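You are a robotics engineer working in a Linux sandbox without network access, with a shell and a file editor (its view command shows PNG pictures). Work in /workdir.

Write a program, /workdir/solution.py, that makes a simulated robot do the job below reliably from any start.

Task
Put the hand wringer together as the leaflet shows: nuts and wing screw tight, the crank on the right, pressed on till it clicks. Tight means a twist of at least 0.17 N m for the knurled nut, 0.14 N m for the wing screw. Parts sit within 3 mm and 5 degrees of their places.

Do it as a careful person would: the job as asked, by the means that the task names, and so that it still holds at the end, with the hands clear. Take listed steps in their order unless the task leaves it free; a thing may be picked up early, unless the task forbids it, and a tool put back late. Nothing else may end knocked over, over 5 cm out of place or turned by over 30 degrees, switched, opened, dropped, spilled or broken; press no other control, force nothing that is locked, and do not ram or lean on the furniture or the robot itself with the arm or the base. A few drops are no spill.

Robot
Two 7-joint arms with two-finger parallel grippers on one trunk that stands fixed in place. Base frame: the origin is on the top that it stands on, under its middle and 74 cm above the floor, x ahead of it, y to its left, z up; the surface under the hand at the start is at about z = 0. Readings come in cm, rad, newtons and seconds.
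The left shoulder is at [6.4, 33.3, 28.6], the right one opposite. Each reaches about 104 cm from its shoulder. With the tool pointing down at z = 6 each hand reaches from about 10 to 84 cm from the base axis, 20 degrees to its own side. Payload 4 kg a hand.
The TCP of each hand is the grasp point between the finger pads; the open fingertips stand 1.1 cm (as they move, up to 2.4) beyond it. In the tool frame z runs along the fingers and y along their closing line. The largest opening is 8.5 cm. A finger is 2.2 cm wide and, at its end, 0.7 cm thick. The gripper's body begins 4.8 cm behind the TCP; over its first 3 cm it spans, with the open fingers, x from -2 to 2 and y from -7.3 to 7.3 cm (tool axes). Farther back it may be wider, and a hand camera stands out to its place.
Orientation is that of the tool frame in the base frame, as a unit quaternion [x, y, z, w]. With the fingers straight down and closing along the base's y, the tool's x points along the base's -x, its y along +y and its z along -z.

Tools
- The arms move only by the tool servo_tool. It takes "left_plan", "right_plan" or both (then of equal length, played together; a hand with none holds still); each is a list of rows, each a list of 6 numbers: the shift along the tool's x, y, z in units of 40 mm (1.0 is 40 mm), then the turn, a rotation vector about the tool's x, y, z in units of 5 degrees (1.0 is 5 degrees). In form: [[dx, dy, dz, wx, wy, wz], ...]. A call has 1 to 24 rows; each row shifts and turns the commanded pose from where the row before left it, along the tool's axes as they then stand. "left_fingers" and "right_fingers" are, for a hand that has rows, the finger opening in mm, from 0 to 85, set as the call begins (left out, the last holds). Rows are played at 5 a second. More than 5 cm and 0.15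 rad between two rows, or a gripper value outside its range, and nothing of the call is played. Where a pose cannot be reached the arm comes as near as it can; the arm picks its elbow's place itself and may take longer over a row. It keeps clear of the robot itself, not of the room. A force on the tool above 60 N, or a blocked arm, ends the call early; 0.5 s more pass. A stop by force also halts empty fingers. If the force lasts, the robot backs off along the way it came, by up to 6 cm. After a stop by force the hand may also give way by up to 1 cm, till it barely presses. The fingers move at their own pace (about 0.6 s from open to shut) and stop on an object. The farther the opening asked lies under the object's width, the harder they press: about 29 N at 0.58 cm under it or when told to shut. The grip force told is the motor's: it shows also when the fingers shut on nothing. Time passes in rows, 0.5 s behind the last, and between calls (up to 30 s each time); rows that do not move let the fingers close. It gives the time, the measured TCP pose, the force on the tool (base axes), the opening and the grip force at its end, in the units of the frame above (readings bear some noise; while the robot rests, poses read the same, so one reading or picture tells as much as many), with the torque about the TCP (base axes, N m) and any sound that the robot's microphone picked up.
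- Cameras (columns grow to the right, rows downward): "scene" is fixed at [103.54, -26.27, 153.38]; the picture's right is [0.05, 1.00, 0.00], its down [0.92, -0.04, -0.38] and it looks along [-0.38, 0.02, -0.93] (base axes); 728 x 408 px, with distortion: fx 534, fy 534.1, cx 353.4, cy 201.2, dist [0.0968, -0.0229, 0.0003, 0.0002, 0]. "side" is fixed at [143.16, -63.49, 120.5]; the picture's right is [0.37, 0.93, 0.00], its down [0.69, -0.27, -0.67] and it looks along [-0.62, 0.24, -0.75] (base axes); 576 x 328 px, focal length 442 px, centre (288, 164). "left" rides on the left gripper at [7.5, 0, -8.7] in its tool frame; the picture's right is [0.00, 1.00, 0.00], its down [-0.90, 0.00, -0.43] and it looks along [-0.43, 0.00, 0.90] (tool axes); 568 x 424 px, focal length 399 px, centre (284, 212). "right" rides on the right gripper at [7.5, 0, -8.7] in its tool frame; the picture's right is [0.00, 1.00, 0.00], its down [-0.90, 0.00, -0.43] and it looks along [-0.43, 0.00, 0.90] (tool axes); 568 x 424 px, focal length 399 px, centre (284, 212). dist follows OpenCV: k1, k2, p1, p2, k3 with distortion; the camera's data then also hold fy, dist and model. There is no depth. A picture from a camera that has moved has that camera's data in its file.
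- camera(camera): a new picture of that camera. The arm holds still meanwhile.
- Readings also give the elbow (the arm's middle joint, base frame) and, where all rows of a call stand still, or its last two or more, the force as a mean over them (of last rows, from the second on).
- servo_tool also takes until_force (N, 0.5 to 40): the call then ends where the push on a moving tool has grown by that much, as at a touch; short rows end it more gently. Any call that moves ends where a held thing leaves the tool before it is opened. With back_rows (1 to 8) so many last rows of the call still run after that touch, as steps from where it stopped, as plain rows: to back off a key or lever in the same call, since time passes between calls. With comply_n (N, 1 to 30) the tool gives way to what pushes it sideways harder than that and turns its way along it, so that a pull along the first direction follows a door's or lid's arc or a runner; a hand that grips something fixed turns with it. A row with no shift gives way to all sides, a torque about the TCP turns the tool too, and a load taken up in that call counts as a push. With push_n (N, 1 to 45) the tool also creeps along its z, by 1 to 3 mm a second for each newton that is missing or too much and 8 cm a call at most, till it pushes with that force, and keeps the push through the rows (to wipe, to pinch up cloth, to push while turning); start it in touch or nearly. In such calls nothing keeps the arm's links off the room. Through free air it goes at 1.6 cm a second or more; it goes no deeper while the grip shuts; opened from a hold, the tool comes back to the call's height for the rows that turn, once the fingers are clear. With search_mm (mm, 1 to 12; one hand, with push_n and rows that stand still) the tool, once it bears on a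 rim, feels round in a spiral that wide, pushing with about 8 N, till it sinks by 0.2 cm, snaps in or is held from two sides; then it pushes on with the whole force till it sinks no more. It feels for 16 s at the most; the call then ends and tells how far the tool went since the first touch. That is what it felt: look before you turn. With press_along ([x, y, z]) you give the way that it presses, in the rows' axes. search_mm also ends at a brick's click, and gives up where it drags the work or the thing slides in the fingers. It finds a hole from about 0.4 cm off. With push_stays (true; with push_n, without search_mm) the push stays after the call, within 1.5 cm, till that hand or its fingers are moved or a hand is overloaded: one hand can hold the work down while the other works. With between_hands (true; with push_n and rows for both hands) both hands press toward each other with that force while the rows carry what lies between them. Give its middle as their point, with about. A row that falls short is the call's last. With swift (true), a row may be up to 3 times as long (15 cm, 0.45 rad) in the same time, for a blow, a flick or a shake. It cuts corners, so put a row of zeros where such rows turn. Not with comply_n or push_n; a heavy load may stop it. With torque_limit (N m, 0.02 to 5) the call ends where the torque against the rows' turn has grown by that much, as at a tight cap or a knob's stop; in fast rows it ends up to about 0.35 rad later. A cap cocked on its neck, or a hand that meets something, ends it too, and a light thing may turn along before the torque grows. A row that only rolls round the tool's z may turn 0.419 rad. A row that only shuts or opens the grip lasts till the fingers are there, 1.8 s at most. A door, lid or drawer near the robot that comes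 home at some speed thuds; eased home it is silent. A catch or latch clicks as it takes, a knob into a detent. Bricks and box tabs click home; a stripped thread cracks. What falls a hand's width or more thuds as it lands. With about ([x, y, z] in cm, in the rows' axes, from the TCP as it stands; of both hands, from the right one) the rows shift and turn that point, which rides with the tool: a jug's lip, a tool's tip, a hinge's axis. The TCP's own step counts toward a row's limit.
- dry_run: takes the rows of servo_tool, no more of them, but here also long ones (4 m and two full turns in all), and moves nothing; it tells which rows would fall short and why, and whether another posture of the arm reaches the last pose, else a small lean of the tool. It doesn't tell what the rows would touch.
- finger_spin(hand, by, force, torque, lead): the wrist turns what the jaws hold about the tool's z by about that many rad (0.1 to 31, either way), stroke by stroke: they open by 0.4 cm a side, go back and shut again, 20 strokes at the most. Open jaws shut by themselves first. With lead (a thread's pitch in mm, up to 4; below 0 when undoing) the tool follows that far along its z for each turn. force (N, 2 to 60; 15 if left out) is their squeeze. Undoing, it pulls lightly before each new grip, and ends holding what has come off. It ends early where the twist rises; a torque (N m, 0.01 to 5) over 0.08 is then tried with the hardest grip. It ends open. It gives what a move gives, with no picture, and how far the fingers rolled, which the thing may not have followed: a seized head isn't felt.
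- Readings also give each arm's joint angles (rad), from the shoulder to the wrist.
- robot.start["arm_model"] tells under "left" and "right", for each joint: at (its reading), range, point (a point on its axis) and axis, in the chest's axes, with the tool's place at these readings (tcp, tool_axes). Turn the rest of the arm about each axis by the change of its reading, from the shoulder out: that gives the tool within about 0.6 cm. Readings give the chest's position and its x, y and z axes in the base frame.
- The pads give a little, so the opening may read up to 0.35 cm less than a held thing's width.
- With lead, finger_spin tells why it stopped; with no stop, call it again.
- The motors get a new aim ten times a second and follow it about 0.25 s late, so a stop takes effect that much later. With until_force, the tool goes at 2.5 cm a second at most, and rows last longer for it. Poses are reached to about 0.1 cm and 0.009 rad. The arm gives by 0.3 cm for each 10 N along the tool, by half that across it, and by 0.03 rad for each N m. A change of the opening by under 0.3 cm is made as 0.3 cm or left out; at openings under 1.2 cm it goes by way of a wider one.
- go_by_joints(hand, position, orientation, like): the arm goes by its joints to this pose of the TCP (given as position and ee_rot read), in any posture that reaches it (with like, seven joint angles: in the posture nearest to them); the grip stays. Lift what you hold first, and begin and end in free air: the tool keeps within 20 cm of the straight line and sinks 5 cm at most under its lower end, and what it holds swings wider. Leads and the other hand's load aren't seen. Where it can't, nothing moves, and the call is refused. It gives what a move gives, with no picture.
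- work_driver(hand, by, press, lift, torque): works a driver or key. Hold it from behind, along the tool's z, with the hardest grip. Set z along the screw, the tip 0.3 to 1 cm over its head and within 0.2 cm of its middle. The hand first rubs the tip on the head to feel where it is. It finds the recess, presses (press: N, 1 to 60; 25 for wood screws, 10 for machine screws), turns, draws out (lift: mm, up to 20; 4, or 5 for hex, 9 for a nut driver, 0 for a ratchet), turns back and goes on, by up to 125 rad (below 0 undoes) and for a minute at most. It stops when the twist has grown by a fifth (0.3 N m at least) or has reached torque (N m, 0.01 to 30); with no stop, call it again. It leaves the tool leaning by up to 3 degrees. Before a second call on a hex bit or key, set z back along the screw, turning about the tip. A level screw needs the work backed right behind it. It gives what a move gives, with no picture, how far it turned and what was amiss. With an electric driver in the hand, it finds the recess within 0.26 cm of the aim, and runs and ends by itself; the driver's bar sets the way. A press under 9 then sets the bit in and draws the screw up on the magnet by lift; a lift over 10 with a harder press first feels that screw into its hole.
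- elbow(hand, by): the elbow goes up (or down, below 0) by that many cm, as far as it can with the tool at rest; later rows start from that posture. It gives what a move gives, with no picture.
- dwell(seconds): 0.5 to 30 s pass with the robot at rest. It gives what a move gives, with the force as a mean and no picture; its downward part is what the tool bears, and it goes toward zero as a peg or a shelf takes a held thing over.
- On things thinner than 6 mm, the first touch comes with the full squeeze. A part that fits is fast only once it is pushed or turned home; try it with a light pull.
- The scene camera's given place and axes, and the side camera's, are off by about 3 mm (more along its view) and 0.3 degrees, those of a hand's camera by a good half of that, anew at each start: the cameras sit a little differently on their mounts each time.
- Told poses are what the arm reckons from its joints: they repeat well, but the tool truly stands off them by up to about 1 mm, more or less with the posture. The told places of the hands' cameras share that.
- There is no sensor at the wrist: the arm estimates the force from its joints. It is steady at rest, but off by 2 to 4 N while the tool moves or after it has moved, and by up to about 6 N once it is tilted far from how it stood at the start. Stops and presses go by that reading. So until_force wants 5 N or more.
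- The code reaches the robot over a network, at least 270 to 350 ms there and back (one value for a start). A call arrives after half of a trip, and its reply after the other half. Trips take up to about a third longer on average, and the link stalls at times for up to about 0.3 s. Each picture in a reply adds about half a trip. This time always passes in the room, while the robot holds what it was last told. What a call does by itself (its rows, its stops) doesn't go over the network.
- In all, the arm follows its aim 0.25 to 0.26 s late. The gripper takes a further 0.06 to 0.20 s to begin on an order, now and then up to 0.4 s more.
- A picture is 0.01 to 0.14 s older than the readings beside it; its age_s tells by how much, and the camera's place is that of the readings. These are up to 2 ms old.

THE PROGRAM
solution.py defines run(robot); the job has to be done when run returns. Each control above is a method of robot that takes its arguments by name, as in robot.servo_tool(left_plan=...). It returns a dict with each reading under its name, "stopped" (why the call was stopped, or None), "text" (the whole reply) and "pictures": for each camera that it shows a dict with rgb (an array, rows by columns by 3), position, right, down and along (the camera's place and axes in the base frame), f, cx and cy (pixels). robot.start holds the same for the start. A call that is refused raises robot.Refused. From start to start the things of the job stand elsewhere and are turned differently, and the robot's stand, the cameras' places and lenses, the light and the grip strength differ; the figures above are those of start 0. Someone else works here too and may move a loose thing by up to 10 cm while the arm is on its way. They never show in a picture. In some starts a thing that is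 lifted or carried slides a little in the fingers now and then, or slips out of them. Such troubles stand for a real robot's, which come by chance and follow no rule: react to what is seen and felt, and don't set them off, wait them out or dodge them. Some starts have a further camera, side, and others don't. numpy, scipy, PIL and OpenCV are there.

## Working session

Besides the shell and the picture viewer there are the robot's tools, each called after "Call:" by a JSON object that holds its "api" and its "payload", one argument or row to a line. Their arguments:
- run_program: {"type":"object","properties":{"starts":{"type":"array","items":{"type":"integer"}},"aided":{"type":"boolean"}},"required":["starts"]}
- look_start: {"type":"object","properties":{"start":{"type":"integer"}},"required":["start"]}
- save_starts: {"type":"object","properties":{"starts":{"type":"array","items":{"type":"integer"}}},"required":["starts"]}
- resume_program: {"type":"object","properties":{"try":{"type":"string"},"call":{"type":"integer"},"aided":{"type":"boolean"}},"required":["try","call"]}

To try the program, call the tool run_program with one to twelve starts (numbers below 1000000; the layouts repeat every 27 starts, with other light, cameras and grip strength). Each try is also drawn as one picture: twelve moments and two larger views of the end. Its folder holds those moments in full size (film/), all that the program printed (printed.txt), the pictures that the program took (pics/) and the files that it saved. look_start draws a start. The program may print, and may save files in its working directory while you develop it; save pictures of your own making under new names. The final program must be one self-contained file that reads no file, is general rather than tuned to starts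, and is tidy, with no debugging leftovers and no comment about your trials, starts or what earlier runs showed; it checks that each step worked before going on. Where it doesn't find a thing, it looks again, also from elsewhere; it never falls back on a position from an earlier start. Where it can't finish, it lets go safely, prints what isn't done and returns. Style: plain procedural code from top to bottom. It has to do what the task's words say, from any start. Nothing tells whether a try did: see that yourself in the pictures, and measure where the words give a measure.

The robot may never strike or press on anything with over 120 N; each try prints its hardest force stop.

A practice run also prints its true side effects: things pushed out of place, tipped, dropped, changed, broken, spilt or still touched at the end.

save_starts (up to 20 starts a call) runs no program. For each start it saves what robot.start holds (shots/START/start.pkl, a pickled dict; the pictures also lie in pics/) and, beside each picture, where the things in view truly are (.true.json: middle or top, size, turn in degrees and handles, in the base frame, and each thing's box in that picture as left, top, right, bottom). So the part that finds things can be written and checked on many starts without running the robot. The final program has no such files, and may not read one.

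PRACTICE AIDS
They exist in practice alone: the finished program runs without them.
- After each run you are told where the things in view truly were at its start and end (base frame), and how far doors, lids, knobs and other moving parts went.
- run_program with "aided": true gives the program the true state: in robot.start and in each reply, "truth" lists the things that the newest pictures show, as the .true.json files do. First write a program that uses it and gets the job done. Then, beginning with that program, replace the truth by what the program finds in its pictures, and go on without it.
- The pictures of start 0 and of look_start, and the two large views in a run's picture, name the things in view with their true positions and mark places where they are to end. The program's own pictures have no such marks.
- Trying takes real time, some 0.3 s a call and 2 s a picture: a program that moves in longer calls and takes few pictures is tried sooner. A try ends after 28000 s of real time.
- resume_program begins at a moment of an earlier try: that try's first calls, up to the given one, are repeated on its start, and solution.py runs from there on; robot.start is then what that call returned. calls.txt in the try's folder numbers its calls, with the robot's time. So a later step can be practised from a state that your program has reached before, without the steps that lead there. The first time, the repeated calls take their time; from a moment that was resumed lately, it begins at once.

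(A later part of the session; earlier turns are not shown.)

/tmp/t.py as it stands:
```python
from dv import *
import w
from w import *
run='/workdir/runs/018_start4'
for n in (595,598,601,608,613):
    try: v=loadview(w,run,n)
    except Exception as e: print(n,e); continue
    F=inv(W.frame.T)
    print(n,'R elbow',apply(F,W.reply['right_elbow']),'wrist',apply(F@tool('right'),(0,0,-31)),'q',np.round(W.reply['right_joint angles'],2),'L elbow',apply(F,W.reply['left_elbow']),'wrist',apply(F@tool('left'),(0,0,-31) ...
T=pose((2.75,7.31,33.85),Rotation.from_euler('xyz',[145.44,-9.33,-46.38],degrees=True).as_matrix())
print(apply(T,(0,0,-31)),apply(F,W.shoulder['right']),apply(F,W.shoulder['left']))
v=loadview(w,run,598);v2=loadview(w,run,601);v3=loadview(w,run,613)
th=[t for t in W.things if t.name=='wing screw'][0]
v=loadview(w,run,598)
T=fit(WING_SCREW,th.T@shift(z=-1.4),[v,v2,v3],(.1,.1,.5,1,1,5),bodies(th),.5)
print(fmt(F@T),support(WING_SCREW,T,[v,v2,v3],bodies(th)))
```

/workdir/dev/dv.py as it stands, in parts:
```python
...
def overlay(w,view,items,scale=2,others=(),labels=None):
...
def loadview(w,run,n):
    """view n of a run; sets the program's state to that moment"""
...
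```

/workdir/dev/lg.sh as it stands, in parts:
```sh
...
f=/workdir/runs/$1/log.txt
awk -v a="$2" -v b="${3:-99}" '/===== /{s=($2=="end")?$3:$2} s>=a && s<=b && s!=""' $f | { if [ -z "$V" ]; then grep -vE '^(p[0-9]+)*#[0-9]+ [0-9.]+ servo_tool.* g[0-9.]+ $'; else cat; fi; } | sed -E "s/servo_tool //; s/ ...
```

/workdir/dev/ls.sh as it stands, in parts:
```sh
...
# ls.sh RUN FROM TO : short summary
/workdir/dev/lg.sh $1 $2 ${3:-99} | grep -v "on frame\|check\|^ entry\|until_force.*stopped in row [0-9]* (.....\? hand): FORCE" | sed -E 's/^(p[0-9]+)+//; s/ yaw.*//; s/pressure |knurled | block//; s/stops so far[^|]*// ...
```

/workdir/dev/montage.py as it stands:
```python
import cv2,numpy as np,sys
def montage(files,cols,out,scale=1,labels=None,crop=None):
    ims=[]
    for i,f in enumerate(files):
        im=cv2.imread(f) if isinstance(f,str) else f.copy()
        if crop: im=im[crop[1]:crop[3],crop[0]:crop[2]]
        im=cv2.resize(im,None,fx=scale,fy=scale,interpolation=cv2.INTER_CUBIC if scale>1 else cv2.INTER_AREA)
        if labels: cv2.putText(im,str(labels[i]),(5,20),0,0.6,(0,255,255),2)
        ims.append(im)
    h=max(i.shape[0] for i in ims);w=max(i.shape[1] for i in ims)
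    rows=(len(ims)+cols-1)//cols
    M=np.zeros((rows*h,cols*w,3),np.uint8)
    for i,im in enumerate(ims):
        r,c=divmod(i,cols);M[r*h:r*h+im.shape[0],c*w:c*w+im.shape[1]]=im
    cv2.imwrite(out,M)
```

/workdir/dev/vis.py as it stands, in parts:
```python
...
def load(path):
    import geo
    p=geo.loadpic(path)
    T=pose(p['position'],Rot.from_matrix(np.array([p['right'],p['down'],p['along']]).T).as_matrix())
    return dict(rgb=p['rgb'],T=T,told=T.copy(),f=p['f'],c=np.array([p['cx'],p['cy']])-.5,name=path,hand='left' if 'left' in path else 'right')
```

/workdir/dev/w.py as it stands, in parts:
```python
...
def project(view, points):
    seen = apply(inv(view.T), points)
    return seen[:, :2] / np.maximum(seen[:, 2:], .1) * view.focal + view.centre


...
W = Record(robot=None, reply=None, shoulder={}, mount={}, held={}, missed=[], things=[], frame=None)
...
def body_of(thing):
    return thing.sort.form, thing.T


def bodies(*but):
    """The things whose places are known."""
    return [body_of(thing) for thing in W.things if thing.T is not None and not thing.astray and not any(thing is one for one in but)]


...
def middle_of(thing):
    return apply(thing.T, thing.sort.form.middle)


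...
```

View /workdir/v/a.png

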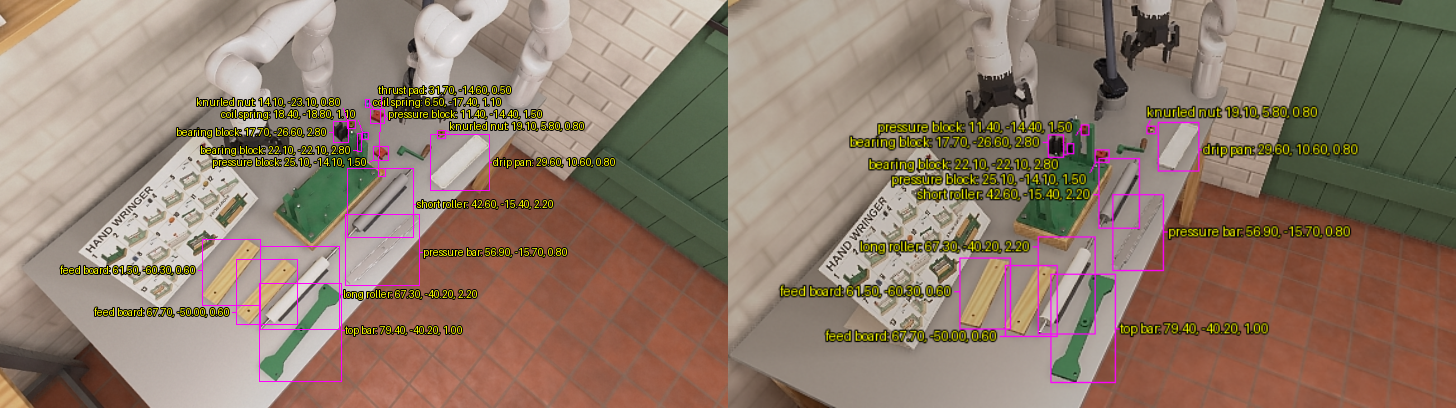

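```bash
cd /workdir/dev; cp /tmp/t.py t_tmp.py; python3 t_tmp.py
```

```text
595 R elbow [29.47 29.65 69.81] wrist [-0.54 36.16 62.76] q [-0.29 -0.21  0.77  1.95 -0.62  1.57  0.59] L elbow [ 31.95 -17.16  47.75] wrist [  3.84 -12.96  61.24]
598 R elbow [30.4  30.58 69.51] wrist [ 1.26 28.24 57.77] q [-0.24 -0.24  0.55  2.16 -0.61  1.24  0.48] L elbow [ 31.81 -17.32  47.46] wrist [  3.83 -13.03  61.18]
601 R elbow [41.28 42.99 61.69] wrist [19.21 20.93 57.63] q [-0.04 -0.66 -0.03  2.36 -0.04  0.74  1.08] L elbow [ 31.81 -17.32  47.46] wrist [  3.83 -13.02  61.19]
608 R elbow [ 2.04 16.8  64.25] wrist [-24.31  26.21  49.71] q [-0.37  0.55  0.68  1.64 -0.74  1.98  1.16] L elbow [ 31.81 -17.32  47.46] wrist [  3.83 -13.03  61.19]
613 R elbow [20.28 18.05 69.94] wrist [-2.13 -0.45 57.97] q [ 0.57  0.17  0.65  1.83 -0.12  1.18 -0.4 ] L elbow [ 65.83 -24.46  70.33] wrist [ 41.78 -44.65  68.92]
[12.63 22.44 59.04] [22.51 25.1  28.5 ] [ 69.15 -21.6   28.49]
[ 0.04  0.   23.16] [ -0.42   0.27 106.38] (np.float64(0.7295918367346939), 0.5140845070422535)
```

```bash
cd /workdir; for s in 4 9; do grep -h "=====\|in hand" runs/018_start$s/log.txt | sed -E 's/^(p[0-9]+)+//; s/ call.*//; s/ +/ /g; s/in hand//' | tr '\n' ';' | sed 's/=====/\n/g'; done; echo; grep -h " sits" runs/018_start{4,9}/log.txt | sed -E 's/^(p[0-9]+)+//; s/ +/ /g' | cut -c1-100
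```

```text
 0 drip pan;  1 0.7 0.7 [-0.01 -0.01 2.16];  2 0.53 0.63 [-0.15 0.22 -4.36];  2 0.72 0.72 [ 0.03 -0.07 0.22];  2 0.73 0.73 [-0. -0.02 -0.13];  2 0.59 0.71 [ 0.03 -0.17 2.29];  2 0.73 0.73 [-0.01 0.07 -1.33];  2 0.73 0.73 [-0.05 0.03 -0.43];
 1 bearing block;  1 0.85 0.85 [-0.05 -0. 0.01];  2 0.9 0.9 [0. 0. 0.14];  2 0.93 0.93 [ 0.01 -0.02 0.16];
 2 bearing block;  2 0.83 0.83 [-0.05 0.02 0.43];  2 0.89 0.89 [ 0.02 -0.07 0.06];  2 0.91 0.91 [ 0.02 -0.01 -0.21];
 3 long roller;  2 0.73 0.73 [ 0.05 0.07 -0.62];  2 0.71 0.71 [ 0.08 0.05 -0.13];
 4 short roller;  2 0.82 0.82 [ 0.01 0.06 -0.36];  2 0.84 0.84 [ 0.07 0.07 -0.08];  2 0.86 0.86 [ 0.02 -0.03 -0.23];
 5 pressure block;  2 0.85 0.85 [ 0.02 -0.11 0.01];  2 0.85 0.85 [ 0.07 -0.03 0.01];
 6 pressure block;  2 0.89 0.89 [-0.01 -0.02 0.03];  2 0.89 0.89 [-0.04 -0.01 -0.01];
 7 spring;  2 0.71 0.71 [ 0.04 -0.1 0.01];  2 0.79 0.79 [ 0. 0.02 -0.01];  2 0.78 0.78 [ 0.02 0. -0. ];  2 0.69 0.82 [-0.04 -0.08 -1.87];  2 0.71 0.71 [ 0.02 0.02 -0. ];  2 0.81 0.81 [-0. -0.01 0. ];  1 0.7 0.7 [-0.05 -0. -0.01];  2 0.86 0.86 [-0.03 -0.01 -0. ];  2 0.71 0.84 [ 0.15 0.02 -4.67];  2 0.81 0.81 [-0.03 -0.02 -0. ];
 8 spring;  2 0.81 0.81 [ 0.13 -0.02 0. ];  2 0.8 0.8 [ 0.04 -0.05 0. ];
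 9 pressure bar;  1 0.92 0.92 [ 0.03 -0. -0.88];  2 0.89 0.89 [ 0.01 -0.03 0.44];  2 0.83 0.83 [ 0.03 -0.02 0.34];
 10 thrust pad;  2 0.8 0.87 [ 0.04 -0.11 -1.97];  2 0.85 0.85 [ 0.03 0.01 -0. ];
 11 top bar;  1 0.9 0.9 [ 0.04 0.01 -1.26];  2 0.89 0.89 [-0.03 0.04 0.98];  2 0.91 0.91 [-0. -0.01 0.12];
 12 -1;  2 0.88 0.88 [ 0.06 -0.09 -0.01];  2 0.88 0.88 [-0.02 0.02 -0. ];
 13 1;  1 0.9 0.9 [0.04 0.01 0.01];  1 0.9 0.9 [-0.08 -0. 0.01];
 14;  2 0.62 0.62 [ 0.05 0.03 -0.01];  2 0.65 0.65 [ 0.03 -0. -0.02];  2 0.61 0.69 [-0.1 0.14 -0.3 ];  2 0.67 0.67 [-0. -0.01 -0. ];
 0 drip pan;  1 0.6 0.6 [-0.01 0.01 -2.67];  2 0.57 0.57 [-0.01 0.11 0.22];  2 0.6 0.6 [0.05 0.05 0.83];  2 0.67 0.67 [-0.03 -0.13 0.18];  2 0.68 0.68 [-0.05 -0.01 0.03];  2 0.63 0.63 [-0.09 -0.12 -0.33];  2 0.82 0.82 [-0.09 0.03 -1.23];  2 0.69 0.69 [-0.02 0.1 -1.54];  2 0.69 0.69 [0.01 0.03 0.35];
 1 bearing block;  2 0.83 0.83 [ 0.06 -0.08 0.72];  2 0.79 0.79 [-0. 0. 0.03];  2 0.81 0.81 [ 0.02 0.02 -0.03];
 2 bearing block;  2 0.9 0.9 [ 0.01 0.06 -0.07];  2 0.83 0.83 [-0.01 -0.03 0.14];  2 0.91 0.91 [-0.02 -0.01 0.02];
 3 long roller;  2 0.82 0.82 [ 0.02 -0.01 0.24];  2 0.73 0.73 [ 0.05 0.13 -0.28];
 4 short roller;  2 0.76 0.76 [ 0.03 0.06 -0.41];  2 0.83 0.83 [ 0.02 0.01 -0.1 ];  2 0.78 0.78 [-0.02 0.06 -0.06];
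 5 pressure block;  2 0.49 0.76 [0.26 0.33 6.7 ];  2 0.72 0.72 [ 0.04 -0.04 0.02];
 6 pressure block;  2 0.9 0.9 [-0.05 0.05 0.01];  2 0.9 0.9 [ 0.04 -0.01 0.01];
 7 spring;
 sits drip pan 0.86 0.82 short 0.61 [ 0.01 -0.1 5.48] [ -0.44 -0.02 -179.83]
 sits bearing block 0.73 0.68 short 0.75 [-12.99 -0.03 7.87] [ 0.1 0.06 -0.08]
 sits bearing block 0.7 0.73 short 0.67 [-13. 0.02 7.87] [0.24 0.13 0.1 ]
 sits bearing block 0.77 0.72 short 0.68 [-13. -0.03 7.88] [0. 0.07 0.35]
 sits bearing block 0.8 0.68 short 0.7 [13. -0.01 7.87] [ 0.12 -0.1 0.22]
 sits long roller 0.91 0.75 short 0.62 [ 0.08 -0.08 9.76] [ 0. -0.1 0. ]
 sits short roller 0.89 0.79 short 0.65 [-0.01 -0. 13.28] [-0.01 -0.04 0.05]
 sits pressure block 0.81 0.6 short 0.53 [-13.01 -0.03 13.79] [ 0.24 -0.04 0.05]
 sits pressure block 0.79 0.57 short 0.5 [13.01 -0.03 13.77] [ 0.18 -0.04 -0.09]
 sits spring 0.87 1.0 short 0.65 [-13.06 0.08 15.51] [-0.08 0.12 75. ]
 sits spring 0.81 1.0 short 0.45 [13.03 0.11 15.56] [ 0.12 -0.01 164.99]
 sits pressure bar 0.87 0.79 short 0.74 [-0.03 -0.03 17.88] [-0.11 -0.08 0.04]
 sits thrust pad 0.87 1.0 short 0.43 [ 0. -0.1 18.72] [ 0.07 0.08 -134.97]
 sits top bar 0.91 0.87 short 0.43 [ 0.01 -0.01 20.45] [-0.01 0.06 0.34]
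 sits knurled nut 0.94 0.93 short 0.41 [-12.98 -2.25 22.32] [ 0.08 -0.06 164.99]
 sits knurled nut 0.88 0.89 short 0.38 [-13.03 -2.2 21.64] [ 0.06 0.09 165. ]
 sits knurled nut 0.91 0.92 short 0.24 [12.97 2.29 22.29] [-0.01 -0.05 0.01]
 sits knurled nut 0.94 0.89 short 0.4 [13.01 2.28 21.68] [-0.01 0.01 -0. ]
 sits wing screw 0.34 0.81 short 0.26 [ 0.03 -0.01 24.89] [ 0.18 -0.01 105.06]
 sits wing screw 0.35 0.81 short 0.27 [ 0.03 -0.01 24.88] [ 0.26 0.05 105.09]
 sits wing screw 0.34 0.81 short 0.26 [ 0.02 0.02 24.89] [ 0.32 0.14 105.01]
 sits drip pan 0.68 0.67 short 0.61 [ 0.03 -0.12 5.29] [ -0.12 -0.22 -179.79]
 sits drip pan 0.72 0.92 short 0.71 [ 0.02 -0.11 5.23] [ 0.08 -0.57 -179.73]
 sits drip pan 0.73 0.92 short 0.64 [ 0.03 -0.07 5.26] [ -0.43 -0.45 -179.52]
 sits bearing block 0.73 0.68 short 0.66 [-12.93 -0.02 7.88] [ 0.06 -0.26 0.28]
 sits bearing block 0.71 0.76 short 0.62 [-12.94 0.01 7.88] [ 0.01 -0.27 0.18]
 sits bearing block 0.82 0.68 short 0.66 [12.97 0.02 7.88] [ 0.06 -0.32 0.24]
 sits long roller 0.93 0.75 short 0.66 [0.01 0.03 9.8 ] [ 0.01 -0.09 0.15]
 sits short roller 0.84 0.77 short 0.71 [ 0.08 -0.07 13.41] [-0.01 -0.3 0.17]
 sits pressure block 0.81 0.58 short 0.4 [-13. 0. 13.79] [-0.27 -0.04 -0.12]
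 sits pressure block 0.84 0.61 short 0.6 [12.96 0.01 13.78] [-0.09 -0.06 0. ]
```

```bash
cd /workdir; grep -n "sits drip\|^p[0-9]" runs/018_start9/log.txt | sed -n 8,40p | cut -c1-60 | tr '\n' ';'; python3 - <<'E'
import pickle
p=pickle.load(open(f'/workdir/runs/018_start4/v003.pkl','rb'))
for t in p['reply'].get('truth',[]): print({k:v for k,v in t.items() if k in('name','size','foot_top_z')},end=' ')
E
```

```text
12:p26#28 55.9 servo_tool {'left_plan': 5, 'left_fingers': 8;13:p29#31 63.0 servo_tool {'left_plan': 24, 'left_fingers': ;15:p33frame [ 39.57 -31.07   0.01] [  0.03  -0.01 134.96];37:p38#40 114.2 servo_tool {'right_plan': 14, 'right_fingers;38:p41#43 119.8 servo_tool {'right_plan': 17, 'right_fingers;39:p44#46 125.2 servo_tool {'right_plan': 16, 'right_fingers;40:p47#49 129.1 servo_tool {'right_plan': 8, 'right_fingers';41:p50#52 133.0 servo_tool {'right_plan': 8, 'right_fingers';42:p53#55 139.2 servo_tool {'right_plan': 21} [-6.47 22.74 4;45:p59#61 151.0 servo_tool {'left_plan': 9, 'left_fingers': ;46:p62#64 154.0 servo_tool {'left_plan': 4, 'left_fingers': ;47:p65found wing screw 0.53 [41.05  7.24  3.11] [-0.05  0.01;53:p71  check short roller 0.88 0.03 [-0.21  0.    0.   -0. ;65:p80 TRUE drip pan [  0.32 -13.07  13.4 ] off [ 0.32 -0.01;71:p85 TRUE drip pan [ 0.17  0.08 13.49] off [ 0.22 -0.04  0;73:p86 TRUE drip pan [ 0.17  0.08 13.49] off [ 0.22 -0.04  0;79:p89 TRUE drip pan [0.24 0.01 7.79] off [0.25 0.02 0.13] t;81:p90 TRUE drip pan [ 0.17 -0.06  7.79] off [ 0.17 -0.06  0;86:p92 TRUE drip pan [ 0.24 -0.13  7.89] off [ 0.27 -0.02  0;88:p93 TRUE drip pan [ 0.24 -0.13  7.89] off [ 0.27 -0.02  0;93:p95 TRUE drip pan [ 0.17 -0.06  7.69] off [ 0.25 -0.06  0;95:p96 TRUE drip pan [ 0.17 -0.06  7.69] off [ 0.25 -0.06  0;103:p100 TRUE drip pan [ 0.17 -0.06 13.39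] off [0.2  0.04 0.;105:p101 TRUE drip pan [ 0.17 -0.06 13.39] off [0.2  0.04 0.;111:p104 TRUE drip pan [-0.04  0.01  7.59] off [ 0.1  -0.   ;113:p105 TRUE drip pan [-0.04  0.01  7.59] off [ 0.1  -0.   ;118:p107 TRUE drip pan [-0.11 -0.06  7.59] off [-0.04 -0.   ;120:p108 TRUE drip pan [-0.11 -0.06  7.59] off [-0.04 -0.   ;125:p110 TRUE drip pan [-0.04  0.01  7.69] off [-0.02  0.05 ;127:p111 TRUE drip pan [-0.04  0.01  7.69] off [-0.02  0.05 ;135:p115  on frame right [0.83 0.21] [-0.06  0.   -0.01  0.0;136:p116  on frame left [0.85 0.56] [-0.21  0.05  0.04  0.06;137:  sits drip pan 0.68 0.67 short 0.61 [ 0.03 -0.12  5.29];{'name': 'drip pan', 'size': [22.0, 5.8, 1.6], 'foot_top_z': [0.0, 1.6]} {'name': 'bearing block', 'size': [2.9, 3.6, 5.6], 'foot_top_z': [0.0, 5.7]} {'name': 'bearing block', 'size': [2.9, 3.6, 5.6], 'foot_top_z': [0.0, 5.7]} {'name': 'long roller', 'size': [3.6, 3.6, 31.6], 'foot_top_z': [0.4, 4.0]} {'name': 'short roller', 'size': [3.6, 3.6, 29.6], 'foot_top_z': [0.4, 4.0]} {'name': 'pressure block', 'size': [2.9, 3.6, 3.0], 'foot_top_z': [0.0, 3.0]} {'name': 'pressure block', 'size': [2.9, 3.6, 3.0], 'foot_top_z': [0.0, 3.0]} {'name': 'coil spring', 'size': [1.8, 1.7, 2.2], 'foot_top_z': [0.0, 2.2]} {'name': 'coil spring', 'size': [1.8, 1.7, 2.2], 'foot_top_z': [0.0, 2.2]} {'name': 'pressure bar', 'size': [29.0, 3.4, 1.5], 'foot_top_z': [0.0, 1.5]} {'name': 'thrust pad', 'size': [2.4, 2.3, 1.0], 'foot_top_z': [0.0, 1.0]} {'name': 'top bar', 'size': [29.0, 6.2, 2.0], 'foot_top_z': [0.0, 2.0]} {'name': 'feed board', 'size': [20.0, 5.2, 1.1], 'foot_top_z': [0.0, 1.1]} {'name': 'feed board', 'size': [20.0, 5.2, 1.1], 'foot_top_z': [0.0, 1.1]} {'name': 'knurled nut', 'size': [2.5, 2.5, 1.6], 'foot_top_z': [0.0, 1.6]} {'name': 'knurled nut', 'size': [2.5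, 2.5, 1.6], 'foot_top_z': [0.0, 1.6]} 
```

```bash
cd /workdir/dev; cat > t_tmp.py <<'E'
from dv import *
import w
from w import *
run='/workdir/runs/018_start9';out=[]
for n in (71,85,86,116):
    v=loadview(w,run,n);th=[t for t in W.things if t.name=='drip pan'][0]
    c=project(v,middle_of(th)[None])[0]
    im=overlay(w,v,[body_of(th)],2,bodies(th))
    out.append(im[:620])
montage(out,2,'/workdir/v/a.png')
E
python3 t_tmp.py; sed -n 53,135p ../runs/018_start9/log.txt | grep -v "on frame\|TRUE" | sed -E "s/servo_tool //; s/'//g; s/_plan//; s/; the commanded pose now.*//; s/ +/ /g; s/\[ /[/g" | cut -c1-170 | sed -n 1,40p
```

```text
p71 check short roller 0.88 0.03 [-0.21 0. 0. -0. -0.01 0.22]
 check drip pan 0.99 0.79 [-0.34 -0.26 -0. 0. 0.01 -0.16]
 check pressure bar 0.0 0.0 [0. 0. 0. 0. 0. 0.]
 check crank 0.75 0.43 [-0.18 0.04 -0. 0. -0. -0.22]
 check knurled nut 0.9 0.79 [0.11 0. 0. -0. -0. 0.21]
#72 173.7 {right: 3, right_fingers: 72.0} [34.75 -20.97 4.99] [-179.68 -0.21 -6.3 ] F[-1.0, 0.1, 2.9] w7.2 g0.0 
#73 175.8 {right: 6, until_force: 7} [34.78 -21.03 2.39] [179.91 -0.15 -6.76] F[0.3, 0.8, 2.7] w7.2 g0.1 
#74 177.7 {right: 3, right_fingers: 51.0} [34.78 -21. 2.39] [179.91 -0.15 -6.76] F[0.2, 1.1, 2.3] w5.8 g36.1 
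#75 180.6 {right: 9, until_force: 20} [34.76 -20.99 6.32] [179.76 0.16 -6.3 ] F[-0.2, 0.7, -0.1] w5.8 g36.6 
#77 187.0 {right: 24} [1.27 -13.95 9.96] [179.78 0.02 -171.94] F[-0.4, 1.7, -0.1] w5.8 g35.4 
#78 188.6 {right: 4} [-0. -12.99 7.81] [-179.97 -0.01 -179.99] F[1.1, 1.3, 1.1] w5.8 g36.0 
#79 190.5 {right: 4} [-0. -13.05 15.02] [-179.92 -0.12 -179.99] F[-0.3, 0.9, -2.1] w5.8 g36.5 
 in hand 1 0.6 0.6 [-0.01 0.01 -2.67]
#81 197.1 {right: 24, until_force: 9} [-0.02 -2.45 15.01] [179.64 -2.65 -179.99] F[-0.2, 1.5, 0.1] w5.8 g36.3 
#82 199.1 {right: 6, until_force: 9} [0. 0.11 15.03] [179.77 -2.97 -179.99] F[1.5, 1.6, -0.1] w5.8 g35.8 
#84 203.8 {left: 16, left_fingers: 85.0} [11.45 -15.62 28.33] [138.92 -20.78 -156.88] F[1.3, -0.9, 1.8] w8.52 g0.0 
 entry 1.4 hover 7.03 [right, left]
 in hand 2 0.57 0.57 [-0.01 0.11 0.22]
 error [-0.02 0.16 -0.02 0.21 0.31 -0.07] 0.2
#87 207.2 {right: 3} [-0.06 0.01 15.01] [-179.93 -2.48 -180. ] F[0.5, 0.9, 1.1] w5.8 g35.6 
#88 210.6 {right: 13, until_force: 7} [0.03 -0. 9.38] [-179.93 -2.48 -180. ] F[-0.9, 0.9, 1.0] w5.8 g35.8 
 in hand 2 0.6 0.6 [0.05 0.05 0.83]
 error [-0.04 0.09 0.02 -0.04 0.72 -0.11] 0.17
#91 214.1 {right: 3} [0.05 -0.11 9.4 ] [-179.89 -1.97 179.49] F[0.5, 0.8, 0.7] w5.8 g36.0 
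 in hand 2 0.67 0.67 [-0.03 -0.13 0.18]
 error [0.04 -0.06 -0.15 -0.09 0.37 0.41] 0.13
#94 217.5 {right: 3} [-0.05 -0.01 9.29] [179.67 -1.53 179.97] F[0.1, 0.8, -0.2] w5.8 g35.8 
 in hand 2 0.68 0.68 [-0.05 -0.01 0.03]
 error [0.03 0.05 -0.04 0.34 -0.05 -0.04] 0.09
#97 221.6 {right: 6, until_force: 7} [-0.07 -0.03 8.17] [179.88 -1.44 -179.74] F[0.2, 0.3, 2.5] w5.8 g36.1 stopped in row 6 (right hand): the force on the tool changed by
#98 223.0 {right: 2, until_force: 7} [-0.05 -0.04 8.17] [179.92 -1.54 -179.89] F[-0.1, 0.7, 2.5] w5.8 g36.2 stopped in row 2 (right hand): the force on the tool changed b
 stop 0.0 short 0.47
#99 225.6 {right: 8} [-0.04 -0.09 14.92] [-179.79 -1.92 179.75] F[0.1, 0.6, -2.2] w5.8 g36.4 
 in hand 2 0.63 0.63 [-0.09 -0.12 -0.33]
 error [0.13 -0.09 -0.15 -0.25 -0.05 0.19] 0.19
#102 229.1 {right: 3} [-0.17 -0.01 14.73] [-179.73 -1.77 179.75] F[0.1, 0.9, -0.1] w5.8 g35.8 
#103 232.6 {right: 13, until_force: 7} [-0.24 0.01 9.1 ] [179.87 -2.31 -179.99] F[0.5, 1.2, 1.2] w5.8 g35.9 
 in hand 2 0.82 0.82 [-0.09 0.03 -1.23]
 error [0.02 0.06 0.05 0.18 -0.8 -0.11] 0.15
#106 235.6 {right: 3} [-0.25 -0.06 9.16] [179.84 -2.82 -179.99] F[-0.2, 1.1, 0.4] w5.8 g36.4 
```

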